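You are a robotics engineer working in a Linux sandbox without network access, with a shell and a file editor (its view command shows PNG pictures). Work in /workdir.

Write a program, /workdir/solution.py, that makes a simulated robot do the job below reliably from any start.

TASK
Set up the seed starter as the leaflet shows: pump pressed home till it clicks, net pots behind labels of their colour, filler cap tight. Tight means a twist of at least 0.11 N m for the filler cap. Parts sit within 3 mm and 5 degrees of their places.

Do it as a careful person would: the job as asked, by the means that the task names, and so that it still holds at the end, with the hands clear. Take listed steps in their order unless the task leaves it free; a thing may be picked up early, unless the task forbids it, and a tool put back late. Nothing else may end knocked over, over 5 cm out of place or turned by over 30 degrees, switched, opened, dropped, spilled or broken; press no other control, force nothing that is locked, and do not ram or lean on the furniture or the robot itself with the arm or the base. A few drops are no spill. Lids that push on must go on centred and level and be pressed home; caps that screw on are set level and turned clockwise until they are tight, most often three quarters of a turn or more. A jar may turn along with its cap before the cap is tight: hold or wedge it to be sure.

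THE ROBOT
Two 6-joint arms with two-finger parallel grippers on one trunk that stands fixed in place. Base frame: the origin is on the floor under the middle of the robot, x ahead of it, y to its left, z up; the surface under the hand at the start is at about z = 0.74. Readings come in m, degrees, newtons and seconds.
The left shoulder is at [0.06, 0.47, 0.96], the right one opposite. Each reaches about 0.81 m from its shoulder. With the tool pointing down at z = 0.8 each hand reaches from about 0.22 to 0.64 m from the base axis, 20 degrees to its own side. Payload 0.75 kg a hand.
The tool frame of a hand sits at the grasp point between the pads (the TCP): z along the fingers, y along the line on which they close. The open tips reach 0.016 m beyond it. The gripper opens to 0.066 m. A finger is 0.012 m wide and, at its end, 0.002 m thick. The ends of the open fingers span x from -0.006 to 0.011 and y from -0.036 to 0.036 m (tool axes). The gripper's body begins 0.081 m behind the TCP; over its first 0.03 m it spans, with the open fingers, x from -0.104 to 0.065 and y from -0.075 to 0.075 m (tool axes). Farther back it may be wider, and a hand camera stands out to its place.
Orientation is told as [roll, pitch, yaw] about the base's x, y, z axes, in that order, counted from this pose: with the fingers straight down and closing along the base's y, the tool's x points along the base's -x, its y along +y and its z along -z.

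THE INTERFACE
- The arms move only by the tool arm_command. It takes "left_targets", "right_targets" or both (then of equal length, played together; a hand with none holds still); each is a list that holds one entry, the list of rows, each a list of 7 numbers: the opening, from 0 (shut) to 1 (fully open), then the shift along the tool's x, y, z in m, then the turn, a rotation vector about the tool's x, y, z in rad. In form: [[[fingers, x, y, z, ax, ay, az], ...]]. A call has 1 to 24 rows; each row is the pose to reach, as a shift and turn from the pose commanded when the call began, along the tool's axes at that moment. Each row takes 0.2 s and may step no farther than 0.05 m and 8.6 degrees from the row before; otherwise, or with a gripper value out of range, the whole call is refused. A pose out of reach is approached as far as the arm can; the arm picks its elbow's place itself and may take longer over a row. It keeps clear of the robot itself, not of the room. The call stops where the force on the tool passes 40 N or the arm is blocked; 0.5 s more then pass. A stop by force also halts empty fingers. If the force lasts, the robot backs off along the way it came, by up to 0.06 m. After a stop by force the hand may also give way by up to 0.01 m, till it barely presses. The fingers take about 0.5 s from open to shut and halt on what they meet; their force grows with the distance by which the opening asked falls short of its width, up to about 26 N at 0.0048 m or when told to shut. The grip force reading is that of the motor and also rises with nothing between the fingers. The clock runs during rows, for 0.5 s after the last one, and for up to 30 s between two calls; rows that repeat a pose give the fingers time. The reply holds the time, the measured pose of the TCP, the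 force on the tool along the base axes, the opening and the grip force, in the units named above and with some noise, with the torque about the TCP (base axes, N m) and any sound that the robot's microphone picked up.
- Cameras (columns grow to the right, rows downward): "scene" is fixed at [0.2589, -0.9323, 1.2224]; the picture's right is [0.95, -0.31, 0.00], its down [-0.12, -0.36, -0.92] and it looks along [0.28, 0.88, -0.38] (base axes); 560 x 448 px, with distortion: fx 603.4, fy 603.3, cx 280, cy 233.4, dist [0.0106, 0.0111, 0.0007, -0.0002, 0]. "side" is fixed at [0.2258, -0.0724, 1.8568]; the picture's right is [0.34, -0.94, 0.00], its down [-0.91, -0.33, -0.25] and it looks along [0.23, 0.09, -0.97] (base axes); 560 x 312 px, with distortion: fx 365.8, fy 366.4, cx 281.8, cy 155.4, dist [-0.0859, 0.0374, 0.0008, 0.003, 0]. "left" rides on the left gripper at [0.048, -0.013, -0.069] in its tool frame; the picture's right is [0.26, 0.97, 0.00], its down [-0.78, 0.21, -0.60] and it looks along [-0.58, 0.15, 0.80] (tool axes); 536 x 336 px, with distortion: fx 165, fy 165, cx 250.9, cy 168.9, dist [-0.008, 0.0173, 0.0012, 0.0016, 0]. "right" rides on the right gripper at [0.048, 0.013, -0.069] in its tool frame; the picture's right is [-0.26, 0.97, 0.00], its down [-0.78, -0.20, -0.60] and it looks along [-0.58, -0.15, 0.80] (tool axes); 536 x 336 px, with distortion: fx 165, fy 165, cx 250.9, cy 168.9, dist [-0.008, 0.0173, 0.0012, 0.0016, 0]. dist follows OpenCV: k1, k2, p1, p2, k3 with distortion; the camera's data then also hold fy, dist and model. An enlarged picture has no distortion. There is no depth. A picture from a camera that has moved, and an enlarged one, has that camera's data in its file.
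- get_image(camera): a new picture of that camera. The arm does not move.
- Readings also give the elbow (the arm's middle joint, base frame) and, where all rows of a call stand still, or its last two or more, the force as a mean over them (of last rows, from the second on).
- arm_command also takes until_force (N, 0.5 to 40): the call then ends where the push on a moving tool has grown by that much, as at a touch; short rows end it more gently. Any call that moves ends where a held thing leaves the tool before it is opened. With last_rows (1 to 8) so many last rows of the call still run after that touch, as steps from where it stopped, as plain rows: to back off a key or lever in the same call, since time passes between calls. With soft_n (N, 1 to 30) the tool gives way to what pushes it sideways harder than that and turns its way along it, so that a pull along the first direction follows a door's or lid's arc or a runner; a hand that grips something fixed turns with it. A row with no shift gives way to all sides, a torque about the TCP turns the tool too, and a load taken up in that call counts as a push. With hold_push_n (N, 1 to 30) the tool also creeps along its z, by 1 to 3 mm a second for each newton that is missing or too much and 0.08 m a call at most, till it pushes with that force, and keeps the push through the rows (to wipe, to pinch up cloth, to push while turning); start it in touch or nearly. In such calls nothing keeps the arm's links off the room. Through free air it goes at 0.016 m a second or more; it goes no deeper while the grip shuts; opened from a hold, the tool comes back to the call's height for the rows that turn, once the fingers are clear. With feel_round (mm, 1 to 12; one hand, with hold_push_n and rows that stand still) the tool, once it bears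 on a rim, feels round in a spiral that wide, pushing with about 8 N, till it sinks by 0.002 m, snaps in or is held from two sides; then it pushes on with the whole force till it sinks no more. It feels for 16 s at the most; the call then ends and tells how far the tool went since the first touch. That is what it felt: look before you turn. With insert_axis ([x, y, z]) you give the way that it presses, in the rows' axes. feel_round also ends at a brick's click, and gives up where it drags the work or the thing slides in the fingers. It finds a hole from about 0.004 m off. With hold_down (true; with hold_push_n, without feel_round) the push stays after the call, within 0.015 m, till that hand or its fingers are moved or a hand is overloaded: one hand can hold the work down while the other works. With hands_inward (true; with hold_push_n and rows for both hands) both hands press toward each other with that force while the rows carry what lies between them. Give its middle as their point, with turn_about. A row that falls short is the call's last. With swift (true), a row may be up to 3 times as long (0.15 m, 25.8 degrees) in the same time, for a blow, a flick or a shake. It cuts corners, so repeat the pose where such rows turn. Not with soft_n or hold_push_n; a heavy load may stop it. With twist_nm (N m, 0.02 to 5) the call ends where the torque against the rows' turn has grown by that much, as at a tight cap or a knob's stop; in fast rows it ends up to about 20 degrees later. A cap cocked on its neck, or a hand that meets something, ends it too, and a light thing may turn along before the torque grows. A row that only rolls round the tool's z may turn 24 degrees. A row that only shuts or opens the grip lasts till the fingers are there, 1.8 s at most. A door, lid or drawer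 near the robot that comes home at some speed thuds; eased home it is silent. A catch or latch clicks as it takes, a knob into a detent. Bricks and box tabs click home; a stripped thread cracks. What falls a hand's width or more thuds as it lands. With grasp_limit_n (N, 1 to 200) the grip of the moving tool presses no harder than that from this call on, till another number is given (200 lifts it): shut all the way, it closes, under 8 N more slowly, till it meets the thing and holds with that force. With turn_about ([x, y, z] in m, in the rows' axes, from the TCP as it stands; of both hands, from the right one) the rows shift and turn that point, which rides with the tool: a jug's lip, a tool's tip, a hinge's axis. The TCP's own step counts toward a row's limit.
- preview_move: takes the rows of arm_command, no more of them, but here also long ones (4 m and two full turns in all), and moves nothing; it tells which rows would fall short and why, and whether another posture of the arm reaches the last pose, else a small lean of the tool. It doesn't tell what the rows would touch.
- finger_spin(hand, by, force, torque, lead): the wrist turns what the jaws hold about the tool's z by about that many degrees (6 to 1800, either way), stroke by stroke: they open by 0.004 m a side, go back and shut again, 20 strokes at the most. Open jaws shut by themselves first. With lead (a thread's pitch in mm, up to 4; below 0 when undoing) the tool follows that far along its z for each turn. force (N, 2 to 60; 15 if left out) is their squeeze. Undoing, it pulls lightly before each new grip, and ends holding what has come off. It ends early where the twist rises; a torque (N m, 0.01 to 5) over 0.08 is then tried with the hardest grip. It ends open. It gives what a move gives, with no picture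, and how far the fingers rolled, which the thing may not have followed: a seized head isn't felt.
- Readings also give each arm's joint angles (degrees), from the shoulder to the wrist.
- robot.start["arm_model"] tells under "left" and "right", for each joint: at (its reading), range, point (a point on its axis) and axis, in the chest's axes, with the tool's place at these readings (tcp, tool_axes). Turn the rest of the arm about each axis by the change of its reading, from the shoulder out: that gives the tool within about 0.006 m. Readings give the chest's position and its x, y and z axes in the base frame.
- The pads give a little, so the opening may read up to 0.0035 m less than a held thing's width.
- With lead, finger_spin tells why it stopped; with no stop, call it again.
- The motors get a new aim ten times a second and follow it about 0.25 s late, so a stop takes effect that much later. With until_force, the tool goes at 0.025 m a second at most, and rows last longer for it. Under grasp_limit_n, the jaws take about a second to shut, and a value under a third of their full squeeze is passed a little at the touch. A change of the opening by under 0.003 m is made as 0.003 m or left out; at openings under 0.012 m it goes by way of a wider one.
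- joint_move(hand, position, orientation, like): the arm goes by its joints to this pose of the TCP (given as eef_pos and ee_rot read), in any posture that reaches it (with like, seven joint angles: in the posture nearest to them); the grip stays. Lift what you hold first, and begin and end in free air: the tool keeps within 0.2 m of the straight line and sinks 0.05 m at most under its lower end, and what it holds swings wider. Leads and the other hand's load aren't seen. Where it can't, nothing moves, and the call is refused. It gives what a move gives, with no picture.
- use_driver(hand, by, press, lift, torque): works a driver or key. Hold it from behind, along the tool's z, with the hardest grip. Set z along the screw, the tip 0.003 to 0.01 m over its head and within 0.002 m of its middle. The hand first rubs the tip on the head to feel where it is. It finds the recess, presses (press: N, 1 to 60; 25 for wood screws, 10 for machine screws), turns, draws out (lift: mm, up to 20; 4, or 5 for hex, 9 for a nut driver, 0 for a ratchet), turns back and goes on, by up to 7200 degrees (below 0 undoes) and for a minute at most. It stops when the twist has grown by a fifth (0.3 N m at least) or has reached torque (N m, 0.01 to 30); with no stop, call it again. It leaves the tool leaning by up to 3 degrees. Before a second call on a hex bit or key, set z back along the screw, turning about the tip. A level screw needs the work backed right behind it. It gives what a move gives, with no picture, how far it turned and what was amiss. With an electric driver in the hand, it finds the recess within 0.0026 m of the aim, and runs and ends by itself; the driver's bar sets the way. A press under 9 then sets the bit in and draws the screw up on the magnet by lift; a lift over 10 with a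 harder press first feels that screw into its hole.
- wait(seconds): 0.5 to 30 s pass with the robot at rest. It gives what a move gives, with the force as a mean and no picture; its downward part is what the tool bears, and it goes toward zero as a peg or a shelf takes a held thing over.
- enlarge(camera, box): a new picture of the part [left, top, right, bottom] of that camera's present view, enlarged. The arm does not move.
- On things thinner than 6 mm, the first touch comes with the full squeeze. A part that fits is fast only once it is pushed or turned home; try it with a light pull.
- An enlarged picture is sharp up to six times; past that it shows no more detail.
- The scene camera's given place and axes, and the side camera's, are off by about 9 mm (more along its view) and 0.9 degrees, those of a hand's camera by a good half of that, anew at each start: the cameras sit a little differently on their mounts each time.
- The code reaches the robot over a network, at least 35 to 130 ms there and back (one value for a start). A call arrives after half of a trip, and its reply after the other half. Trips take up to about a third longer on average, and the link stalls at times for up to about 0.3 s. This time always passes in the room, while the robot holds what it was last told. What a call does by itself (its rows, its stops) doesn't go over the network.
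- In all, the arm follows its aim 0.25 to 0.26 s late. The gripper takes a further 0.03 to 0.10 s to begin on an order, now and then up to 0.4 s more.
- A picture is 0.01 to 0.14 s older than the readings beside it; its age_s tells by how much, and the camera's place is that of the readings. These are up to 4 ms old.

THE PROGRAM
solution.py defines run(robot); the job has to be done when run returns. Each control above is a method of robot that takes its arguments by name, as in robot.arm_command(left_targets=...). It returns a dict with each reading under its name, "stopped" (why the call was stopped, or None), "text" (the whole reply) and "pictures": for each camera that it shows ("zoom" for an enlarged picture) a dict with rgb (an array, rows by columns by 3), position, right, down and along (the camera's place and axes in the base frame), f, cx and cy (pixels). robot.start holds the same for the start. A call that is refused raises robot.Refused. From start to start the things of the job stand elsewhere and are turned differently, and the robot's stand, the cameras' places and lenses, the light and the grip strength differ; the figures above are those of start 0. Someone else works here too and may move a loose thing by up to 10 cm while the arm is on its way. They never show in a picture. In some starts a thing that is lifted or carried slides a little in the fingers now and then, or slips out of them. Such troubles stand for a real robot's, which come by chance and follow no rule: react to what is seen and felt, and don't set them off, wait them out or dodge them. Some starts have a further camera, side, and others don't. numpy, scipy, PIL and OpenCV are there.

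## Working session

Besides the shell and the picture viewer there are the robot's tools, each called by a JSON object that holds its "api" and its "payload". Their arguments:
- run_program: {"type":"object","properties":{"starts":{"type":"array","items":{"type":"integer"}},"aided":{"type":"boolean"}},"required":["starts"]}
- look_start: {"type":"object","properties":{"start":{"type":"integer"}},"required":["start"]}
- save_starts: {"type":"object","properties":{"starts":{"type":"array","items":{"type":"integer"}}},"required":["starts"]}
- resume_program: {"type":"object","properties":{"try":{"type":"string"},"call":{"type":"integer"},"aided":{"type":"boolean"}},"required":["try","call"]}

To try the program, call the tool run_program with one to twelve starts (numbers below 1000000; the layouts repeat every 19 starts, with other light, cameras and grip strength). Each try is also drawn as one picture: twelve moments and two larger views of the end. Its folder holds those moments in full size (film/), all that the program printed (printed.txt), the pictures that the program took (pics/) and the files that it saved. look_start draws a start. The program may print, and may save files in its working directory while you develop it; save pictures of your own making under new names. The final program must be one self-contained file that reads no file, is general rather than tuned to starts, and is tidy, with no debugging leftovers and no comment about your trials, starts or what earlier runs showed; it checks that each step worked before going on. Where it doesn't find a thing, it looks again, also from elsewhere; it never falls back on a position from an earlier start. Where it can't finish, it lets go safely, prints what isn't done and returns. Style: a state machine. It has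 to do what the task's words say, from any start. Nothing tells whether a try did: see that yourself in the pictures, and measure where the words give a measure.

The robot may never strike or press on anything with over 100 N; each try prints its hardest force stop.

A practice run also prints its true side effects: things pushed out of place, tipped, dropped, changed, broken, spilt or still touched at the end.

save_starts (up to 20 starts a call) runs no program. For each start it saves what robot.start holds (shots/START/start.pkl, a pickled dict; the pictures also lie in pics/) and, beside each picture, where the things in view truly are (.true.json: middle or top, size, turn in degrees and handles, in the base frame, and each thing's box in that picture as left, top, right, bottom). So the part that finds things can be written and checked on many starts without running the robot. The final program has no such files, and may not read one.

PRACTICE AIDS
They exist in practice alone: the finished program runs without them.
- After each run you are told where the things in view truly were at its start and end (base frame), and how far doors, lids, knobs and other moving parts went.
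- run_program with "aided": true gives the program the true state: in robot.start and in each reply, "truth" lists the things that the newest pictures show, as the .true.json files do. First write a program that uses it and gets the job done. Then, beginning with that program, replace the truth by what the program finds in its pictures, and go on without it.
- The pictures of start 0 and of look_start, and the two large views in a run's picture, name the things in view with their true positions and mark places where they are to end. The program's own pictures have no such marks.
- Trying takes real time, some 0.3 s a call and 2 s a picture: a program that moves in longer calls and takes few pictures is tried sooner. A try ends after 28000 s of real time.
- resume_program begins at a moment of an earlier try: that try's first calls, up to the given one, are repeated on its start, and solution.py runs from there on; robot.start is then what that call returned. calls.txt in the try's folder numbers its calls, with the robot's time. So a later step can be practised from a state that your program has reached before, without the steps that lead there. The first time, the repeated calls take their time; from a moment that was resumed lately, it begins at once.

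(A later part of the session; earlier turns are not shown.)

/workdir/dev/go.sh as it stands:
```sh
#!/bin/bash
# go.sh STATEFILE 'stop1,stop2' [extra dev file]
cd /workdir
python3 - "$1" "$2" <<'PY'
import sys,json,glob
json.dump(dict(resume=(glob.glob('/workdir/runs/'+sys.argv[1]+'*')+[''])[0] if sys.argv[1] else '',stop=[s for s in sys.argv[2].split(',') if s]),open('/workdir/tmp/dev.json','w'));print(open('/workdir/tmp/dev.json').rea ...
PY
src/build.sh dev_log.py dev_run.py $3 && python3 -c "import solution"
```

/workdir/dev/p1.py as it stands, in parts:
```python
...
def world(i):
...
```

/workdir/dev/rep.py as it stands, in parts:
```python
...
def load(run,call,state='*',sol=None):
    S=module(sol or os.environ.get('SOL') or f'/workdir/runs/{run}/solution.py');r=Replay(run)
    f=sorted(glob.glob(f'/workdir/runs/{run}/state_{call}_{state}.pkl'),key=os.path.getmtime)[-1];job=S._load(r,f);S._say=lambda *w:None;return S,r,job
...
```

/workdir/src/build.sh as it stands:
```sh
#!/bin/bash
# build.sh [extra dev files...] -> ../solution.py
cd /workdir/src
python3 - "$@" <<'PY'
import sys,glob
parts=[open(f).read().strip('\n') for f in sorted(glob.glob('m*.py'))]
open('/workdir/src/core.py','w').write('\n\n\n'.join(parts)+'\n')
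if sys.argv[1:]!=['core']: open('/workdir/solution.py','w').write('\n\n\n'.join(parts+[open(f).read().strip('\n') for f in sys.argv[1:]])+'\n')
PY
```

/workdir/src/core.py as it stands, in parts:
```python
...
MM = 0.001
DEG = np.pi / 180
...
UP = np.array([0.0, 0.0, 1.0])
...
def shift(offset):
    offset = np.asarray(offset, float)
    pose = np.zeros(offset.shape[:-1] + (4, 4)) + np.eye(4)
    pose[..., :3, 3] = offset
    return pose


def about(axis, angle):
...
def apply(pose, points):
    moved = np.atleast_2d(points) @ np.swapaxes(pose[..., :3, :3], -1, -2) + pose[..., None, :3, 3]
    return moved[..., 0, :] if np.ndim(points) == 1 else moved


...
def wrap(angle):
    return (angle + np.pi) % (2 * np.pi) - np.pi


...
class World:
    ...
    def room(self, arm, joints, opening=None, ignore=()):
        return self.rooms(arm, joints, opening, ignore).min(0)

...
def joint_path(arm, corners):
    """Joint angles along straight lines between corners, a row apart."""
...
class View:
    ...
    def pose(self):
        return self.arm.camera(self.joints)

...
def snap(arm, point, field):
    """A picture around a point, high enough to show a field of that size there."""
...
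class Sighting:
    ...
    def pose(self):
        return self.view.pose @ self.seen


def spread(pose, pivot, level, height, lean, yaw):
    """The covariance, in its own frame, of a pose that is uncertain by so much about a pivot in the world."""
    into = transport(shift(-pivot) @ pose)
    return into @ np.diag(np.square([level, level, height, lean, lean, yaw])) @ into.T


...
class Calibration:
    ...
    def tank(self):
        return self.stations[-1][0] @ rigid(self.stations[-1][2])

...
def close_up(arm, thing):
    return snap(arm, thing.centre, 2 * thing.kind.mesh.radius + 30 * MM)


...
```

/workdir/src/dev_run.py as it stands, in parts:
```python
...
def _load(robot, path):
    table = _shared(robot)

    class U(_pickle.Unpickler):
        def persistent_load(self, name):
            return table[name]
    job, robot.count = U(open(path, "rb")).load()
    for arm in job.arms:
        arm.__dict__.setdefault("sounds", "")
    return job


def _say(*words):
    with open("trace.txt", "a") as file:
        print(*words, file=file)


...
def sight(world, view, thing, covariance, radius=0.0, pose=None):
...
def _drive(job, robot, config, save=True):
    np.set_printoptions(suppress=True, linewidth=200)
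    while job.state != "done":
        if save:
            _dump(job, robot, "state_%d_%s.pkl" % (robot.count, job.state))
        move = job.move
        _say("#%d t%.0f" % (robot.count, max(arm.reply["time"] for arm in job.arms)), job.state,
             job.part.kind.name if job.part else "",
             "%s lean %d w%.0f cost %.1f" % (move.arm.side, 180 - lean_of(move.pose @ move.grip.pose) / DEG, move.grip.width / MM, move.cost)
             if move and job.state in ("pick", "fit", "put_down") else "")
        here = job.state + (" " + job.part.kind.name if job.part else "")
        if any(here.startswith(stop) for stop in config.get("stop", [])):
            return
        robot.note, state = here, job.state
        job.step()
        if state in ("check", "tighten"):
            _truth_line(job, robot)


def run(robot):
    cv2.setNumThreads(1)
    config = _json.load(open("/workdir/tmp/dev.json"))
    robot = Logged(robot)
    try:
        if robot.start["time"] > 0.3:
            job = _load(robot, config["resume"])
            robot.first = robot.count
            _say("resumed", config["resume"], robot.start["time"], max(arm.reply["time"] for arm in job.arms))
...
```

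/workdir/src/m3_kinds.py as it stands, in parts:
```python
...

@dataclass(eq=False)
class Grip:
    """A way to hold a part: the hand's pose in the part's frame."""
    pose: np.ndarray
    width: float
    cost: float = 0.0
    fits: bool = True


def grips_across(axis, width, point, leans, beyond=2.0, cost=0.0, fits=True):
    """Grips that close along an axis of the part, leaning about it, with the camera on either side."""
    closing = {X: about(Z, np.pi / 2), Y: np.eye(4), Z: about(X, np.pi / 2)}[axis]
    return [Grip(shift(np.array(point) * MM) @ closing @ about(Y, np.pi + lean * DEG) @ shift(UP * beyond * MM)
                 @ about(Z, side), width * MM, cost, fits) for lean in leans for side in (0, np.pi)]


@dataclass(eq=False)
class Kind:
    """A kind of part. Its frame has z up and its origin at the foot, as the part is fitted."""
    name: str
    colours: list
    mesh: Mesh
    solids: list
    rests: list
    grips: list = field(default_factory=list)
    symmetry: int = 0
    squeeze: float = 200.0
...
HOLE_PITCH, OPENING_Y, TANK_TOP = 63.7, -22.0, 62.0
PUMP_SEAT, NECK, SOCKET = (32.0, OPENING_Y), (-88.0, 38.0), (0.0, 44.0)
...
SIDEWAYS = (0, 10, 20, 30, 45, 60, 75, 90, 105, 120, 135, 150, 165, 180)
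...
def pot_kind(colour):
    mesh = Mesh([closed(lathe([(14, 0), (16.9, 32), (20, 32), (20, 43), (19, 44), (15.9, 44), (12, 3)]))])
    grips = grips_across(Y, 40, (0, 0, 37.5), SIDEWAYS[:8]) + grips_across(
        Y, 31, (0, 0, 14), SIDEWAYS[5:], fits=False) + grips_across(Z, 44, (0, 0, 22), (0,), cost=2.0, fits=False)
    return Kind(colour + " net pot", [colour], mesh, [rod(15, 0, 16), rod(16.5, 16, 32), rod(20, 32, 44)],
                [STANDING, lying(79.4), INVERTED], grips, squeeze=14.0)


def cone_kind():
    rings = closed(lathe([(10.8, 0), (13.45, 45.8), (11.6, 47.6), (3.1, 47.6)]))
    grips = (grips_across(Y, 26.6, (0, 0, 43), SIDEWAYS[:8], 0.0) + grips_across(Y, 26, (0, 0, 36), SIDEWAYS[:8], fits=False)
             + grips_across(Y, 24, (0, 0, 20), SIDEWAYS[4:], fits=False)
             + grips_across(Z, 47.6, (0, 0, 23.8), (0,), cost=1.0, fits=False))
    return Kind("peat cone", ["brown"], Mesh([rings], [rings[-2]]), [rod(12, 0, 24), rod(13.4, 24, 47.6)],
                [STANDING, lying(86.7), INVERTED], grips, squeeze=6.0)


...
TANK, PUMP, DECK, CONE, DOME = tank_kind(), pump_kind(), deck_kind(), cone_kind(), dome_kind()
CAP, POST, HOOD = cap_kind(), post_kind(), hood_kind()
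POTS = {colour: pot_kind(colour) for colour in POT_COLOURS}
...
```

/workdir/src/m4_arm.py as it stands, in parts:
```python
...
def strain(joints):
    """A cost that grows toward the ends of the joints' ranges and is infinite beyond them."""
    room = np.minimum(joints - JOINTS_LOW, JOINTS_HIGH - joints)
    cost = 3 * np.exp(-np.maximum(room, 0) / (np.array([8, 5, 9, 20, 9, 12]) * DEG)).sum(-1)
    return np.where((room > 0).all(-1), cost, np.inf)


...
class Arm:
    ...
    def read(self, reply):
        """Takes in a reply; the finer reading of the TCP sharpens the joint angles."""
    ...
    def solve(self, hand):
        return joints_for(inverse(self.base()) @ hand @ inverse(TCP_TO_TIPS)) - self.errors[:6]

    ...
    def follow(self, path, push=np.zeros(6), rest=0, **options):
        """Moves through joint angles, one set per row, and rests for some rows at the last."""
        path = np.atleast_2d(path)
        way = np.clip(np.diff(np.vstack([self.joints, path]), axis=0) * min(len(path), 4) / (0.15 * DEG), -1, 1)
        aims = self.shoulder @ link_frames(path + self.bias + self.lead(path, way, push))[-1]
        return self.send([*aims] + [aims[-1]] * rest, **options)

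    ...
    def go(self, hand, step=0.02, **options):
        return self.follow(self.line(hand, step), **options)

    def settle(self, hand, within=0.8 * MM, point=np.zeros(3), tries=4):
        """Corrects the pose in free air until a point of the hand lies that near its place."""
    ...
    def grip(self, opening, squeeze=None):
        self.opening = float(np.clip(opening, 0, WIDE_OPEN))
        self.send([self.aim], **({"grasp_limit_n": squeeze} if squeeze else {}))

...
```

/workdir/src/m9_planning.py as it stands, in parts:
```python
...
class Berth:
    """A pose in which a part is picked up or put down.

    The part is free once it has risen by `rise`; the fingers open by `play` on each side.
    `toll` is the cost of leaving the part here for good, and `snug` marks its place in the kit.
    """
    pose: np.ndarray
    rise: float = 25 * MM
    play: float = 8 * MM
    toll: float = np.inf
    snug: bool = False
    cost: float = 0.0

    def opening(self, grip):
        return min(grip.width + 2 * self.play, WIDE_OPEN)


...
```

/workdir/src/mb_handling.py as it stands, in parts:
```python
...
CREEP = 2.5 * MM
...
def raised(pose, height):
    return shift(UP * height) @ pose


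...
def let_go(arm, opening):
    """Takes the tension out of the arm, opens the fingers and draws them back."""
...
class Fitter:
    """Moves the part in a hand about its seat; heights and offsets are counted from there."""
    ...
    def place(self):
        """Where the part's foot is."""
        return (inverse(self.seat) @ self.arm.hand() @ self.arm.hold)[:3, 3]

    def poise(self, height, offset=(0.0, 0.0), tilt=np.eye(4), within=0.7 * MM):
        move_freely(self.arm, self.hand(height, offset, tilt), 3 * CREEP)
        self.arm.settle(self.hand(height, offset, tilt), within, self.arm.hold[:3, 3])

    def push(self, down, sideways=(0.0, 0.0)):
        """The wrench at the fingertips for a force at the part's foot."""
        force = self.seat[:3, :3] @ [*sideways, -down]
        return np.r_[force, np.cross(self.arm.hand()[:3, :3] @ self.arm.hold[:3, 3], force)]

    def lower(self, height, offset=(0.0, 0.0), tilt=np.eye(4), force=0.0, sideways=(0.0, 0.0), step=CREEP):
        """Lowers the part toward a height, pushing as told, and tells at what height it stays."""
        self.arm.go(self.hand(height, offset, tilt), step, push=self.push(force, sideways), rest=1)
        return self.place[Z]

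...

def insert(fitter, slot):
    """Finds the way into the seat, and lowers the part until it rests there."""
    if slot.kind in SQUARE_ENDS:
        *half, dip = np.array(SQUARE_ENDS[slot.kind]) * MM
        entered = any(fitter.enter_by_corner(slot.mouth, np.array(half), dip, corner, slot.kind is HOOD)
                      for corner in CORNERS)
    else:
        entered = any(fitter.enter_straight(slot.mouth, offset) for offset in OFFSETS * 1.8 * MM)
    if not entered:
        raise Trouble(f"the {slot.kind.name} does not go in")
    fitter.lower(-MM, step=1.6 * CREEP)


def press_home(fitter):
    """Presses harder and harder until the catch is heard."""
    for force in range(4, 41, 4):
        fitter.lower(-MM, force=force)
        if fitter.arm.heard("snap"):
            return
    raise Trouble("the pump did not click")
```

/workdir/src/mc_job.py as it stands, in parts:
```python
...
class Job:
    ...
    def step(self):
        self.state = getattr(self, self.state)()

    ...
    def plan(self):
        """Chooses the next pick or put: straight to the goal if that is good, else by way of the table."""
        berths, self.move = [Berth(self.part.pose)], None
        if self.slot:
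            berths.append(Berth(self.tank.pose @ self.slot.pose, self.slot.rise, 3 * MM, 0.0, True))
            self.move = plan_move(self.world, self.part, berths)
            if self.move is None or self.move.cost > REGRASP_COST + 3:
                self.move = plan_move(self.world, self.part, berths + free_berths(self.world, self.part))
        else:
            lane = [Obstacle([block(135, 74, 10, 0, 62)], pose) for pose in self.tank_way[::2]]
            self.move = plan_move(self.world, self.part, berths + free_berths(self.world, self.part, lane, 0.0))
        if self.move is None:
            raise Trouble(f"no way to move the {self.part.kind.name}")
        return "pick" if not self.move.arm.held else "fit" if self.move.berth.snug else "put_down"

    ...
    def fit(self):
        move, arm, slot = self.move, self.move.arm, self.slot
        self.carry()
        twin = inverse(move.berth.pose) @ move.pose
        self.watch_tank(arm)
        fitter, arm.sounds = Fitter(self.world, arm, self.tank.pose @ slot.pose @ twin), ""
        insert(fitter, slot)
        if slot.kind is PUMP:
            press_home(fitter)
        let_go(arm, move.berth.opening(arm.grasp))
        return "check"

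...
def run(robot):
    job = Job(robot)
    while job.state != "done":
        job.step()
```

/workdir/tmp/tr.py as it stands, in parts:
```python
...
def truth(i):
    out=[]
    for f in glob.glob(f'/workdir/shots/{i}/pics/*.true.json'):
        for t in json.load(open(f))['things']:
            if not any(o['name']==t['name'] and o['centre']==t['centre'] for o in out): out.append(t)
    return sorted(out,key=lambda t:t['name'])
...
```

```bash
cd /workdir; grep -v "tank m0.[89]\| plan \|next_part" runs/017_start19/trace.txt | cut -c1-150
```

```text
resumed /workdir/runs/015_start19/state_197_fit.pkl 335.4 335.3
#197 t335 fit pump left lean 0 w13 cost 0.7
     sight #201 pump m0.63 s0.47 t1.00 [0.3 0.1 0.9] [-0.1  0.2  0.2]
     grasp True [ 0.4 -0.1 -0.9] [-0.1 -0.2 -0.2] w 11.5
     lower to 0.0  -> [-0.4 -1.   2.5] [-1.2, 1.6, 5.7]  
     lower to -1.0  -> [-1.   0.3  2.3] [-0.6, 0.2, 10.0]  
     lower to -1.0 4 -> [-1.   0.4  2.3] [0.0, -0.6, 12.7]  
     lower to -1.0 8 -> [-1.   0.4  2.3] [-1.5, 6.5, 9.4]  
     lower to -1.0 12 -> [-1.1  0.3  2.3] [-2.5, 4.5, 12.6]  
     lower to -1.0 16 -> [-1.   0.2  2.2] [-1.6, 4.1, 15.2]  
     lower to -1.0 20 -> [-1.2  0.3  2.1] [-0.1, 1.0, 18.9]  
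     lower to -1.0 24 -> [-0.9 -0.4  0.4] [-0.9, 2.1, 20.8]  snap
#219 t367 check pump 
     sight #221 pump m0.77 s0.94 t1.00 [-0.1 -0.2  0.4] [-0.   0.2  0.4]
     TRUE water pump [ 31.6 -21.6  31. ] yaw 147 tilt 0 | believed [ 32.  -21.4  31.1]
#221 t368 pick deck right lean 0 w57 cost 3.7
     sight #226 deck m0.86 s0.76 t0.79 [0.9 0.7 1.4] [-0.4 -0.2 -0.2]
     sight #233 deck m0.81 s0.62 t0.86 [-0.4  0.2 -0.8] [ 0.2 -0.1  0.1]
     grasp True [ 0.4 -0.3  0.8] [-0.2  0.1 -0.1] w 56.2
#233 t388 fit deck right lean 0 w57 cost 1.8
     sight #237 deck m0.82 s0.63 t1.00 [-0.4 -0.1  0.1] [ 0.1 -0.2 -0.2]
     grasp True [ 0.1  0.4 -0.1] [ 0.2 -0.1  0.2] w 56.2
     sight #238 tank m0.77 s0.25 t1.00 [ 0.2 -0.3 -0.3] [-0.   0.1  0. ]
     sight #238 tank m0.77 s0.25 t1.00 [ 0.1 -0.2 -0.2] [-0.  0.  0.]
     lower to 1.0 1.0 -> [-3.3 -0.6  6.9] [-1.0, -3.0, 1.7]  
     lower to 0.0 2.0 -> [1.2 1.1 6.3] [-0.1, -7.6, 0.9]  
     lower to 0.0 2.0 -> [1.2 1.2 4.2] [0.8, -6.1, 0.7]  
     lower to 0.0 2.0 -> [1.2 1.3 1.7] [0.5, -5.9, 0.2]  
     lower to -1.0 2.0 -> [1.1 1.1 0.6] [0.7, 2.6, 3.9]  
     lower to -1.0  -> [-0.3  1.   0.6] [-0.1, 2.0, 1.2]  
#253 t418 check deck 
     sight #255 deck m0.92 s0.76 t1.00 [-0.   0.1  0.4] [ 0.4 -0.1  0.1]
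     TRUE grow deck [ -0.4 -23.   64. ] yaw -180 tilt 0 | believed [  0.2 -22.9  64.9]
#255 t419 pick green net pot left lean 0 w40 cost 3.2
     sight #259 green net pot m0.85 s1.00 t1.00 [-0.4 -0.2  0.2] [-0.2 -0.1 -1.1]
     sight #268 green net pot m0.76 s0.79 t0.99 [ 0.2 -0.6  1.5] [-0.4 -1.6 -0. ]
     grasp True [-0.5  0.  -1.4] [-1.6  0.2  0. ] w 39.2
#268 t441 put_down green net pot left lean 1 w40 cost 12.6
     sight #271 green net pot m0.74 s0.79 t0.99 [0. 0. 0.] [0.1 0.1 0. ]
     grasp True [ 0.  0. -0.] [ 0.2  0.  -0. ] w 39.2
     lower to -0.5  -> [-0.1 -0.8 -0.9] [-1.6, 0.7, 7.0]  
#279 t457 pick green net pot left lean 0 w40 cost 3.2
     sight #282 green net pot m0.92 s1.00 t1.00 [-0.2  1.2 -0.8] [-0.1  0.1  2.6]
     sight #290 green net pot m0.90 s0.80 t1.00 [ 0.2 -0.1  0.3] [-0.1 -0.2  0. ]
     grasp True [-0.2  0.  -0.3] [-0.  -0.2 -0. ] w 39.1
#290 t471 fit green net pot left lean 0 w40 cost 3.3
     sight #293 green net pot m0.78 s0.80 t0.97 [-0.2 -0.1 -0.1] [ 0.6 -0.5 -0.1]
     grasp True [-0.4  0.1  0.1] [0.3 0.7 0.1] w 39.1
     lower to 24.0  -> [-0.9  0.2 23.9] [0.8, -0.9, 0.9]  
     lower to -1.0  -> [-0.6  0.5  1. ] [-0.4, -0.1, 5.5]  
#305 t492 check green net pot 
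     sight #307 green net pot m0.86 s0.92 t0.97 [1.3 0.6 0.2] [ 0.6 -3.2  0.2]
     TRUE green net pot [-65.4 -21.9  63. ] yaw -119 tilt 0 | believed [-65.6 -20.9  63. ]
#307 t494 pick purple net pot left lean 0 w40 cost 2.9
     sight #310 purple net pot m0.91 s1.00 t0.99 [-0.3 -0.4 -1. ] [-0.1  0.5 -0.3]
     sight #318 purple net pot m0.86 s0.80 t0.97 [-0.2  0.6  1.4] [-0.3 -0.  -0.1]
     grasp True [ 0.7 -0.  -1.4] [ 0.  -0.3  0.1] w 39.1
#318 t509 put_down purple net pot left lean 0 w40 cost 12.5
     sight #321 purple net pot m0.93 s0.79 t0.99 [ 0.   0.1 -0.1] [ 0.1 -0.  -0.5]
     grasp True [0.  0.1 0.1] [-0.1  0.   0.5] w 38.7
     lower to -0.5  -> [ 0.6 -0.6 -0.7] [0.9, 0.0, 2.1]  
#328 t523 pick purple net pot left lean 0 w40 cost 3.0
     sight #331 purple net pot m0.94 s1.00 t0.99 [-1.   0.5 -0.6] [-0.1  0.2 -0.7]
     sight #338 purple net pot m0.93 s0.80 t0.99 [ 0.2 -0.1 -0.4] [-0.  -0.1  0.1]
     grasp True [-0.1  0.   0.4] [-0.  -0.1 -0.1] w 38.5
#338 t535 fit purple net pot left lean 0 w40 cost 2.6
     sight #341 purple net pot m0.74 s0.80 t0.98 [-0.1  0.   0.1] [ 0.3 -0.1 -0.3]
     grasp True [-0.1 -0.1 -0.1] [0.1 0.3 0.3] w 38.5
     lower to 24.0  -> [-0.5 -0.4 25.2] [1.4, -1.2, 0.6]  
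     lower to -1.0  -> [-1.2 -1.3  0.7] [-1.1, 1.5, 7.4]  
#350 t553 check purple net pot 
     sight #352 purple net pot m0.87 s0.92 t0.98 [1.  1.  0.5] [ 2.6 -2.4  0.1]
     TRUE purple net pot [  0.6 -21.   63. ] yaw -73 tilt 0 | believed [  0.8 -20.5  63.1]
#352 t554 pick orange net pot left lean 9 w40 cost 3.6
     sight #355 orange net pot m0.93 s1.00 t0.91 [ 0.3 -0.2  0.7] [ 0.1 -0.5 -0.6]
     sight #362 orange net pot m0.92 s0.82 t0.77 [-0.2 -0.   0.4] [-0.5  0.2 -0.1]
     grasp True [ 0.1 -0.  -0.5] [ 0.6 -0.2  0. ] w 38.7
#362 t569 put_down orange net pot left lean 9 w40 cost 13.1
     sight #365 orange net pot m0.93 s0.82 t0.85 [-0. -0.  0.] [ 0.  -0.  -0.3]
     grasp True [ 0. -0. -0.] [ 0.  -0.   0.3] w 38.5
     lower to -0.5  -> [-1.4  0.5  1. ] [0.3, -0.4, 1.7]  
#371 t582 pick orange net pot left lean 9 w40 cost 3.6
     sight #374 orange net pot m0.91 s1.00 t0.96 [ 0.3 -1.2 -0.8] [-0.1  0.1  1.1]
     sight #383 orange net pot m0.93 s0.81 t0.85 [ 0.7 -0.7 -0. ] [-0.2 -0.4 -0.3]
     grasp True [-0.8 -0.   0.1] [-0.  -0.4  0.4] w 38.7
#383 t596 fit orange net pot left lean 9 w40 cost 3.5
     sight #386 orange net pot m0.83 s0.82 t0.85 [-0.  -0.  -0.1] [0.1 0.  0.3]
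     grasp True [-0.  -0.   0.1] [-0.   0.1 -0.3] w 38.7
     lower to 24.0  -> [ 0.9 -0.2 23.1] [0.5, -0.6, 0.9]  
     lower to -1.0  -> [-1.1 -0.3  1.1] [0.8, 0.4, 7.4]  
#398 t616 check orange net pot 
     sight #400 orange net pot m0.94 s0.84 t0.88 [-0.4  0.8  0.2] [ 2.1  0.8 -0.5]
     TRUE orange net pot [ 63.6 -21.1  63. ] yaw 45 tilt 0 | believed [ 63.7 -21.8  63.1]
Traceback (most recent call last):
  File "solution.py", line 1907, in plan
    raise Trouble(f"no way to move the {self.part.kind.name}")
<run_path>.Trouble: no way to move the peat cone
```

```bash
cd /workdir && python3 - <<'EOF'
import pickle
L=pickle.load(open('/workdir/runs/017_start19/log.pkl','rb'))
for t in [c for c in L['calls'] if c[0]=='enlarge'][-1][2]['truth']: print(t)
import sys;sys.path.insert(0,'tmp');from tr import truth
print({t['name']:t['size'] for t in truth(0)})
p='/workdir/src/m3_kinds.py';s=open(p).read()
a=s.index('@dataclass(eq=False)\nclass Slot');b=s.index('KIT = [')
s=s[:a]+'''@dataclass(eq=False)
class Slot:
    """A part's place in the tank's frame.

    The part enters its seat at the height `mouth` above that place and is free of the tank at `rise`.
    Where the fingers lack room, they may let it slide the last `drop` into its seat.
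    """
    kind: Kind
    pose: np.ndarray
    mouth: float
    rise: float
    drop: float
    thing: object = None


def leaflet_slots(labels):
    """The places of all parts in the leaflet's order, given the colours of the labels along the tank's x axis."""
    holes = [(place * HOLE_PITCH, OPENING_Y) for place in (-1, 0, 1)]
    rows = [(PUMP, PUMP_SEAT, 7, 10, 72, 0), (DECK, (0, OPENING_Y), 56, 6, 28, 2),
            *[(POTS[colour], hole, 40.5, 32, 58, 8) for colour, hole in zip(labels, holes)],
            *[(CONE, hole, 43.5, 41, 60, 12) for hole in holes], *[(DOME, hole, 72.5, 19, 45, 0) for hole in holes],
            (CAP, NECK, 62, 10, 30, 0), (POST, SOCKET, 62, 24, 45, 0), (HOOD, SOCKET, 180, 24, 40, 0)]
    return [Slot(kind, shift(np.r_[place, height] * MM), *np.multiply(heights, MM)) for kind, place, height, *heights in rows]


'''+s[b:]
s=s.replace("grips_across(Y, 40, (0, 0, 37.5), SIDEWAYS[:8])","grips_across(Y, 40, (0, 0, 38), SIDEWAYS[:8], 1.0)")
s=s.replace('''(grips_across(Y, 26.6, (0, 0, 43), SIDEWAYS[:8], 0.0) + grips_across(Y, 26, (0, 0, 36), SIDEWAYS[:8], fits=False)
             + grips_across(Y, 24''','''(grips_across(Y, 26.4, (0, 0, 39.5), SIDEWAYS[:8], 1.0) + grips_across(Y, 24''')
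open(p,'w').write(s)
p='/workdir/src/mc_job.py';s=open(p).read()
s=s.replace('''            berths.append(Berth(self.tank.pose @ self.slot.pose, self.slot.rise, 3 * MM, 0.0, True))
''','''            berths += [Berth(raised(self.tank.pose @ self.slot.pose, gap), self.slot.rise - gap, 3 * MM, 400 * gap, gap)
                       for gap in np.arange(0, self.slot.drop + MM, 2 * MM)]
''')
s=s.replace("insert(fitter, slot)","insert(fitter, slot, move.berth.gap)")
open(p,'w').write(s)
p='/workdir/src/m9_planning.py';s=open(p).read()
s=s.replace('''    snug: bool = False
    cost: float = 0.0
''','''    gap: float = None
    cost: float = 0.0

    @property
    def snug(self):
        return self.gap is not None
''').replace('''`toll` is the cost of leaving the part here for good, and `snug` marks its place in the kit.''','''`toll` is the cost of leaving the part here for good. Only a berth on the tank has a `gap`,
    which is how far it lies above the part's seat.''')
open(p,'w').write(s)
p='/workdir/src/mb_handling.py';s=open(p).read()
s=s.replace("def insert(fitter, slot):","def insert(fitter, slot, gap):").replace("fitter.lower(-MM, step=1.6 * CREEP)","fitter.lower(gap - 0.5 * MM, step=1.6 * CREEP)")
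open(p,'w').write(s)
p='/workdir/src/dev_run.py';s=open(p).read()
s=s.replace('''        arm.__dict__.setdefault("sounds", "")
''','''        arm.__dict__.setdefault("sounds", "")
    if job.slots and "nofresh" not in globals():
        for index, new in enumerate(leaflet_slots(job.labels)):
            job.slots[index].__dict__.update({**new.__dict__, "thing": job.slots[index].thing})
''')
open(p,'w').write(s)
EOF
ls runs/017_start19/ | grep _400; dev/go.sh 017_start19/state_400_next 'fit filler'
```

```text
{'name': 'seed starter tank', 'centre': [0.29, 0.002, 0.783], 'size': [0.25, 0.128, 0.086], 'yaw': -89.0, 'tilt': 0, 'foot_top_z': [0.74, 0.826]}
{'name': 'grow deck', 'centre': [0.269, 0.002, 0.804], 'size': [0.2, 0.057, 0.017], 'yaw': 91.0, 'tilt': 0, 'foot_top_z': [0.796, 0.813]}
{'name': 'green net pot', 'centre': [0.267, 0.065, 0.803], 'size': [0.04, 0.038, 0.044], 'yaw': 157.0, 'tilt': 0, 'foot_top_z': [0.781, 0.825]}
{'name': 'peat cone', 'centre': [0.66, 0.12, 0.772], 'size': [0.027, 0.027, 0.048], 'yaw': -112.0, 'tilt': 0, 'foot_top_z': [0.748, 0.796]}
{'name': 'sprouting dome', 'centre': [0.255, -0.226, 0.759], 'size': [0.048, 0.048, 0.038], 'yaw': -157.0, 'tilt': 0, 'foot_top_z': [0.74, 0.778]}
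{'name': 'purple net pot', 'centre': [0.269, 0.001, 0.803], 'size': [0.04, 0.038, 0.044], 'yaw': -155.0, 'tilt': 0, 'foot_top_z': [0.781, 0.825]}
{'name': 'peat cone', 'centre': [0.456, 0.362, 0.764], 'size': [0.027, 0.027, 0.048], 'yaw': 35.0, 'tilt': 0, 'foot_top_z': [0.74, 0.788]}
{'name': 'sprouting dome', 'centre': [0.439, -0.359, 0.767], 'size': [0.048, 0.048, 0.038], 'yaw': -45.0, 'tilt': 0, 'foot_top_z': [0.748, 0.786]}
{'name': 'orange net pot', 'centre': [0.27, -0.062, 0.803], 'size': [0.04, 0.038, 0.044], 'yaw': -44.0, 'tilt': 0, 'foot_top_z': [0.781, 0.825]}
{'name': 'peat cone', 'centre': [0.585, 0.327, 0.772], 'size': [0.027, 0.027, 0.048], 'yaw': 133.0, 'tilt': 0, 'foot_top_z': [0.748, 0.796]}
{'name': 'sprouting dome', 'centre': [0.468, -0.262, 0.767], 'size': [0.048, 0.048, 0.038], 'yaw': -84.0, 'tilt': 0, 'foot_top_z': [0.748, 0.786]}
{'name': 'lamp post', 'centre': [0.525, -0.22, 0.819], 'size': [0.022, 0.014, 0.142], 'yaw': -90.0, 'tilt': 0, 'foot_top_z': [0.748, 0.89]}
{'name': 'lamp hood', 'centre': [0.589, -0.38, 0.759], 'size': [0.19, 0.105, 0.023], 'yaw': 72.0, 'tilt': 0, 'foot_top_z': [0.748, 0.771]}
{'name': 'water pump', 'centre': [0.269, -0.03, 0.771], 'size': [0.03, 0.03, 0.047], 'yaw': 58.0, 'tilt': 0, 'foot_top_z': [0.747, 0.794]}
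{'name': 'filler cap', 'centre': [0.435, 0.225, 0.756], 'size': [0.034, 0.034, 0.016], 'yaw': -90.0, 'tilt': 0, 'foot_top_z': [0.748, 0.764]}
{'name': 'green potting mat', 'centre': [0.545, -0.04, 0.751], 'size': [0.78, 0.3, 0.022], 'yaw': -90.0, 'tilt': 0, 'foot_top_z': [0.74, 0.762]}
{'filler cap': [0.034, 0.034, 0.016], 'green net pot': [0.04, 0.038, 0.044], 'green potting mat': [0.78, 0.3, 0.022], 'grow deck': [0.2, 0.057, 0.017], 'lamp hood': [0.19, 0.105, 0.023], 'lamp post': [0.022, 0.014, 0.142], 'orange net pot': [0.04, 0.038, 0.044], 'peat cone': [0.027, 0.027, 0.048], 'purple net pot': [0.04, 0.038, 0.044], 'seed starter tank': [0.25, 0.128, 0.086], 'sprouting dome': [0.048, 0.048, 0.038], 'water pump': [0.03, 0.03, 0.047]}
state_400_next_part.pkl
state_400_plan.pkl
{"resume": "/workdir/runs/017_start19/state_400_next_part.pkl", "stop": ["fit filler"]}
```

{"api": "resume_program", "payload": {"try": "017_start19", "call": 400, "aided": true}}

```text
start 19: the program ran to its end; ended at 632 s after 4 calls; force stops 0; side effects: none; picture: runs/018_start19/film.png
truly, at the start (base frame, m): seed starter tank middle [0.577, -0.04, 0.791], turned -90.0 degrees; grow deck middle [0.44, -0.04, 0.756], turned -90.0 degrees; green net pot middle [0.51, 0.215, 0.77], turned -90.0 degrees; peat cone middle [0.66, 0.12, 0.772], turned -112.0 degrees; sprouting dome middle [0.255, -0.226, 0.759], turned -157.0 degrees; purple net pot middle [0.498, 0.295, 0.77], turned -123.0 degrees; peat cone middle [0.456, 0.362, 0.764], turned 35.0 degrees; sprouting dome middle [0.297, -0.13, 0.759], turned -33.0 degrees; orange net pot middle [0.504, 0.156, 0.77], turned -5.0 degrees; peat cone middle [0.585, 0.327, 0.772], turned 133.0 degrees;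 sprouting dome middle [0.468, -0.262, 0.767], turned -84.0 degrees; lamp post middle [0.525, -0.22, 0.819], turned -90.0 degrees; lamp hood middle [0.589, -0.38, 0.759], turned 72.0 degrees; water pump middle [0.435, 0.135, 0.771], turned -90.0 degrees; filler cap middle [0.435, 0.225, 0.756], turned -90.0 degrees; green potting mat middle [0.545, -0.04, 0.751], turned -90.0 degrees
truly, at the end (base frame, m): seed starter tank middle [0.29, 0.002, 0.783], turned -89.0 degrees; grow deck middle [0.267, 0.002, 0.804], turned 91.0 degrees; green net pot middle [0.484, 0.211, 0.765], turned -87.0 degrees; peat cone middle [0.66, 0.12, 0.772], turned -112.0 degrees; sprouting dome middle [0.255, -0.226, 0.759], turned -157.0 degrees; purple net pot middle [0.498, 0.295, 0.77], turned -123.0 degrees; peat cone middle [0.456, 0.362, 0.764], turned 35.0 degrees; sprouting dome middle [0.439, -0.359, 0.767], turned -45.0 degrees; orange net pot middle [0.504, 0.156, 0.77], turned -5.0 degrees; peat cone middle [0.585, 0.327, 0.772], turned 133.0 degrees; sprouting dome middle [0.468, -0.262, 0.767], turned -84.0 degrees; lamp post middle [0.525, -0.22, 0.819], turned -90.0 degrees; lamp hood middle [0.589, -0.38, 0.759], turned 72.0 degrees; water pump middle [0.268, -0.03, 0.771], turned 58.0 degrees; filler cap middle [0.435, 0.225, 0.756], turned -90.0 degrees; seed starter leaflet middle [0.824, 0.02, 0.873], turned -91.0 degrees
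```

```bash
cd /workdir; grep -v "tank m0.[89]\| plan \|next_part\|grasp True" runs/018_start19/trace.txt | cut -c1-150
```

```text
#400 t617 pick peat cone left lean 45 w26 cost 9.1
     sight #404 peat cone m0.00 s0.00 t0.00 [-0.  0.  0.] [ 0.  0. -0.]
Traceback (most recent call last):
  File "solution.py", line 1925, in pick
    raise Trouble(f"the {part.kind.name} is not where it was")
<run_path>.Trouble: the peat cone is not where it was
```

```bash
cd /workdir
python3 - <<'EOF'
p='/workdir/src/m3_kinds.py';s=open(p).read()
s=s.replace("hole, 40.5, 32,","hole, 41, 32,").replace("hole, 43.5, 41,","hole, 44, 41,").replace("hole, 72.5, 19,","hole, 73, 19,")
open(p,'w').write(s)
p='/workdir/src/mb_handling.py';s=open(p).read()
s+='''

def free_stroke(fitter, opening, ignore):
    """The longest clockwise sweep, as turns of the hand about the seat, that the wrist and the things around allow."""
    turns = about(Z, -np.arange(-360, 361, 5) * DEG)
    joints = fitter.arm.solve(fitter.hand(fitter.place[Z], tilt=turns))
    fine = (strain(joints) < 6) & (fitter.world.room(fitter.arm, joints, opening, ignore) > 3 * MM)
    fine[1:] &= np.abs(np.diff(joints, axis=0)).max(1) < 15 * DEG
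    runs = np.split(np.arange(len(fine)), np.flatnonzero(~fine))
    return turns[max((run[fine[run]] for run in runs), key=len)[:25]]


def screw_on(fitter, cap):
    arm, opening = fitter.arm, fitter.arm.grasp.width + 5 * MM
    for stroke in range(6):
        turns = free_stroke(fitter, opening, (cap,))
        height = fitter.place[Z]
        arm.bias = np.zeros(6)
        arm.follow(arm.joints)
        arm.grip(opening)
        arm.follow(joint_path(arm, [arm.joints, arm.solve(fitter.hand(height, tilt=turns[0]))])[1:])
        arm.settle(fitter.hand(height, tilt=turns[0]))
        arm.grip(0, 200)
        _say("   stroke", stroke, len(turns) * 5, "w", arm.width)
        for turn in turns[2::2]:
            hand = fitter.hand(fitter.place[Z], tilt=turn)
            arm.go(hand, push=fitter.push(3.0), rest=2)
            lag = wrap(arm.solve(hand) - arm.joints)[5]
            _say("      z %.1f lag %.1f" % (fitter.place[Z] / MM, lag / DEG), arm.reply[arm.side + "_ft_torque"][2], arm.reply[arm.side + "_contact_force"][2], arm.reply.get("heard", ""))
            if abs(lag) > 2 * DEG:
                return
'''
open(p,'w').write(s)
p='/workdir/src/mc_job.py';s=open(p).read()
s=s.replace('''            press_home(fitter)
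''','''            press_home(fitter)
        if slot.kind is CAP:
            screw_on(fitter, self.part)
''')
s=s.replace('''        fitter, arm.sounds = Fitter(self.world, arm, self.tank.pose @ slot.pose @ twin), ""
''','''        seat = self.tank.pose @ slot.pose
        if slot.kind is HOOD:
            post = self.slots[self.slots.index(slot) - 1].thing
            near = spread(post.pose, post.pose[:3, 3], 0.5 * MM, 0.5 * MM, 1.5 * DEG, 1.5 * DEG)
            post.pose = sight(self.world, snap(arm, apply(post.pose, 0.11 * UP), 0.12), post, near, 3 * MM).pose
            seat = shift(apply(post.pose, 0.142 * UP) - apply(seat, 0.024 * UP)) @ seat
        fitter, arm.sounds = Fitter(self.world, arm, seat @ twin), ""
''')
open(p,'w').write(s)
p='/workdir/src/mb_handling.py';s=open(p).read()
s=s.replace('''    else:
        entered = any(fitter.enter_straight''','''    elif slot.kind is CAP:
        fitter.poise(slot.mouth + 4 * MM)
        fitter.lower(4 * MM)
        fitter.lower(0 * MM, force=2.0)
        close_up(fitter.arm, fitter.arm.held)
        return
    else:
        entered = any(fitter.enter_straight''')
open(p,'w').write(s)
p='/workdir/src/dev_run.py';s=open(p).read()
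s=s.replace('''        robot.note, state = here, job.state
        job.step()
''','''        robot.note, state = here, job.state
        if state == "next_part" and config.get("only"):
            job.slots = [slot for slot in job.slots if any(word in slot.kind.name for word in config["only"])]
        try:
            job.step()
        except Trouble as trouble:
            _say("  TROUBLE", trouble)
            if not job.slot:
                raise
            for arm in job.arms:
                if arm.held or arm.width < 2 * MM:
                    let_go(arm, 0.05)
            job.slot.thing, job.state = job.part, "next_part"
''')
open(p,'w').write(s)
p='/workdir/dev/go.sh';s=open(p).read()
s=s.replace("if s]),open","if s],only=[s for s in __import__('os').environ.get('ONLY','').split(',') if s]),open")
open(p,'w').write(s)
EOF
ONLY=cap,post,hood dev/go.sh '' ''
```

```text
{"resume": "", "stop": [], "only": ["cap", "post", "hood"]}
```

{"api": "run_program", "payload": {"starts": [19,22,26,28], "aided": true}}

```text
start 19: the program ran to its end; ended at 581 s after 372 calls; force stops 0; side effects: none; picture: runs/019_start19/film.png
truly, at the start (base frame, m): seed starter tank middle [0.577, -0.04, 0.791], turned -90.0 degrees; grow deck middle [0.44, -0.04, 0.756], turned -90.0 degrees; green net pot middle [0.51, 0.215, 0.77], turned -90.0 degrees; peat cone middle [0.66, 0.12, 0.772], turned -112.0 degrees; sprouting dome middle [0.255, -0.226, 0.759], turned -157.0 degrees; purple net pot middle [0.498, 0.295, 0.77], turned -123.0 degrees; peat cone middle [0.456, 0.362, 0.764], turned 35.0 degrees; sprouting dome middle [0.297, -0.13, 0.759], turned -33.0 degrees; orange net pot middle [0.504, 0.156, 0.77], turned -5.0 degrees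; peat cone middle [0.585, 0.327, 0.772], turned 133.0 degrees; sprouting dome middle [0.468, -0.262, 0.767], turned -84.0 degrees; lamp post middle [0.525, -0.22, 0.819], turned -90.0 degrees; lamp hood middle [0.589, -0.38, 0.759], turned 72.0 degrees; water pump middle [0.435, 0.135, 0.771], turned -90.0 degrees; filler cap middle [0.435, 0.225, 0.756], turned -90.0 degrees; green potting mat middle [0.545, -0.04, 0.751], turned -90.0 degrees
truly, at the end (base frame, m): seed starter tank middle [0.296, 0.0, 0.783], turned -90.0 degrees; grow deck middle [0.338, -0.4, 0.748], turned -60.0 degrees; green net pot middle [0.51, 0.215, 0.77], turned -90.0 degrees; peat cone middle [0.66, 0.12, 0.772], turned -112.0 degrees; sprouting dome middle [0.255, -0.226, 0.759], turned -157.0 degrees; purple net pot middle [0.498, 0.295, 0.77], turned -123.0 degrees; peat cone middle [0.456, 0.362, 0.764], turned 35.0 degrees; sprouting dome middle [0.437, -0.36, 0.767], turned -44.0 degrees; orange net pot middle [0.504, 0.156, 0.77], turned -5.0 degrees; peat cone middle [0.585, 0.327, 0.772], turned 133.0 degrees; sprouting dome middle [0.468, -0.262, 0.767], turned -84.0 degrees; lamp post middle [0.34, 0.0, 0.873], turned -90.0 degrees; lamp hood middle [0.593, -0.298, 0.759], turned 80.0 degrees; water pump middle [0.435, 0.135, 0.771], turned -90.0 degrees; filler cap middle [0.334, 0.088, 0.81], turned -28.0 degrees

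start 22: the program ran to its end; ended at 202 s after 127 calls; force stops 0; side effects: none; picture: runs/019_start22/film.png
truly, at the start (base frame, m): seed starter tank middle [0.609, -0.052, 0.791], turned -84.0 degrees; grow deck middle [0.35, 0.007, 0.754], turned -151.0 degrees; green net pot middle [0.51, 0.215, 0.77], turned -90.0 degrees; peat cone middle [0.647, 0.139, 0.772], turned -17.0 degrees; sprouting dome middle [0.294, -0.137, 0.759], turned 100.0 degrees; purple net pot middle [0.51, 0.29, 0.77], turned -90.0 degrees; peat cone middle [0.44, 0.378, 0.752], turned 0.0 degrees; sprouting dome middle [0.438, -0.176, 0.767], turned -137.0 degrees; orange net pot middle [0.51, 0.14, 0.77], turned -90.0 degrees; peat cone middle [0.65, 0.217, 0.772], turned -35.0 degrees; sprouting dome middle [0.412, -0.393, 0.767], turned -96.0 degrees; lamp post middle [0.525, -0.22, 0.819], turned -90.0 degrees; lamp hood middle [0.631, -0.406, 0.759], turned -100.0 degrees; water pump middle [0.418, 0.141, 0.763], turned -5.0 degrees; filler cap middle [0.435, 0.225, 0.756], turned -90.0 degrees; green potting mat middle [0.545, -0.04, 0.751], turned -90.0 degrees
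truly, at the end (base frame, m): seed starter tank middle [0.609, -0.052, 0.791], turned -84.0 degrees; grow deck middle [0.602, 0.401, 0.748], turned 180.0 degrees; green net pot middle [0.51, 0.215, 0.77], turned -90.0 degrees; peat cone middle [0.647, 0.139, 0.772], turned -17.0 degrees; sprouting dome middle [0.294, -0.137, 0.759], turned 100.0 degrees; purple net pot middle [0.51, 0.29, 0.77], turned -90.0 degrees; peat cone middle [0.44, 0.378, 0.752], turned 0.0 degrees; sprouting dome middle [0.442, -0.253, 0.767], turned -135.0 degrees; orange net pot middle [0.51, 0.14, 0.77], turned -90.0 degrees; peat cone middle [0.65, 0.217, 0.772], turned -35.0 degrees; sprouting dome middle [0.412, -0.393, 0.767], turned -96.0 degrees; lamp post middle [0.525, -0.22, 0.819], turned -90.0 degrees; lamp hood middle [0.631, -0.406, 0.759], turned -100.0 degrees; water pump middle [0.418, 0.141, 0.763], turned -5.0 degrees; filler cap middle [0.435, 0.225, 0.756], turned -90.0 degrees; green potting mat middle [0.545, -0.04, 0.751], turned -90.0 degrees

start 26: the program ran to its end; ended at 560 s after 369 calls; force stops 0; side effects: starter post is still touched; picture: runs/019_start26/film.png
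truly, at the start (base frame, m): seed starter tank middle [0.579, -0.013, 0.791], turned 174.0 degrees; grow deck middle [0.346, -0.041, 0.753], turned -52.0 degrees; green net pot middle [0.51, 0.215, 0.77], turned -90.0 degrees; peat cone middle [0.673, -0.157, 0.772], turned 52.0 degrees; sprouting dome middle [0.304, -0.194, 0.759], turned 62.0 degrees; purple net pot middle [0.51, 0.29, 0.77], turned -90.0 degrees; peat cone middle [0.624, 0.196, 0.772], turned 156.0 degrees; sprouting dome middle [0.303, -0.291, 0.759], turned -36.0 degrees; orange net pot middle [0.506, 0.152, 0.77], turned -60.0 degrees; peat cone middle [0.607, 0.381, 0.752], turned -5.0 degrees; sprouting dome middle [0.302, -0.398, 0.759], turned -4.0 degrees; lamp post middle [0.525, -0.22, 0.819], turned -90.0 degrees; lamp hood middle [0.617, -0.398, 0.759], turned -59.0 degrees; water pump middle [0.435, 0.135, 0.771], turned -90.0 degrees; filler cap middle [0.435, 0.225, 0.756], turned -90.0 degrees; green potting mat middle [0.545, -0.04, 0.751], turned -90.0 degrees
truly, at the end (base frame, m): seed starter tank middle [0.293, -0.008, 0.783], turned 92.0 degrees; grow deck middle [0.438, -0.298, 0.756], turned -90.0 degrees; green net pot middle [0.51, 0.215, 0.77], turned -90.0 degrees; peat cone middle [0.673, -0.157, 0.772], turned 52.0 degrees; sprouting dome middle [0.304, -0.194, 0.759], turned 62.0 degrees; purple net pot middle [0.51, 0.29, 0.77], turned -90.0 degrees; peat cone middle [0.624, 0.196, 0.772], turned 156.0 degrees; sprouting dome middle [0.303, -0.291, 0.759], turned -36.0 degrees; orange net pot middle [0.506, 0.152, 0.77], turned -60.0 degrees; peat cone middle [0.607, 0.381, 0.752], turned -5.0 degrees; sprouting dome middle [0.302, -0.398, 0.759], turned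 -4.0 degrees; lamp post middle [0.198, 0.039, 0.837], turned -151.0 degrees; lamp hood middle [0.287, -0.01, 0.833], turned 105.0 degrees; water pump middle [0.435, 0.135, 0.771], turned -90.0 degrees; filler cap middle [0.258, -0.097, 0.81], turned 175.0 degrees

start 28: the program ran to its end; ended at 578 s after 388 calls; force stops 0; side effects: none; picture: runs/019_start28/film.png
truly, at the start (base frame, m): seed starter tank middle [0.577, -0.04, 0.791], turned -90.0 degrees; grow deck middle [0.423, -0.012, 0.756], turned -94.0 degrees; green net pot middle [0.51, 0.215, 0.77], turned -90.0 degrees; peat cone middle [0.642, 0.128, 0.772], turned 7.0 degrees; sprouting dome middle [0.278, -0.273, 0.759], turned -117.0 degrees; purple net pot middle [0.51, 0.29, 0.77], turned -90.0 degrees; peat cone middle [0.651, 0.213, 0.772], turned -103.0 degrees; sprouting dome middle [0.451, -0.186, 0.767], turned 144.0 degrees; orange net pot middle [0.497, 0.16, 0.77], turned -81.0 degrees; peat cone middle [0.578, 0.342, 0.772], turned -60.0 degrees; sprouting dome middle [0.291, -0.356, 0.759], turned 12.0 degrees; lamp post middle [0.525, -0.22, 0.819], turned -90.0 degrees; lamp hood middle [0.587, -0.365, 0.759], turned 38.0 degrees; water pump middle [0.433, 0.148, 0.763], turned -49.0 degrees; filler cap middle [0.425, 0.234, 0.756], turned -17.0 degrees; green potting mat middle [0.545, -0.04, 0.751], turned -90.0 degrees
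truly, at the end (base frame, m): seed starter tank middle [0.321, -0.003, 0.783], turned -95.0 degrees; grow deck middle [0.326, 0.296, 0.748], turned 89.0 degrees; green net pot middle [0.51, 0.215, 0.77], turned -90.0 degrees; peat cone middle [0.642, 0.128, 0.772], turned 6.0 degrees; sprouting dome middle [0.278, -0.273, 0.759], turned -117.0 degrees; purple net pot middle [0.51, 0.29, 0.77], turned -90.0 degrees; peat cone middle [0.651, 0.213, 0.772], turned -103.0 degrees; sprouting dome middle [0.423, -0.24, 0.767], turned 99.0 degrees; orange net pot middle [0.497, 0.16, 0.77], turned -81.0 degrees; peat cone middle [0.578, 0.342, 0.772], turned -60.0 degrees; sprouting dome middle [0.291, -0.356, 0.759], turned 12.0 degrees; lamp post middle [0.365, -0.006, 0.873], turned -95.0 degrees; lamp hood middle [0.283, -0.006, 0.806], turned -82.0 degrees; water pump middle [0.432, 0.148, 0.763], turned 2.0 degrees; filler cap middle [0.366, 0.082, 0.81], turned 84.0 degrees
```

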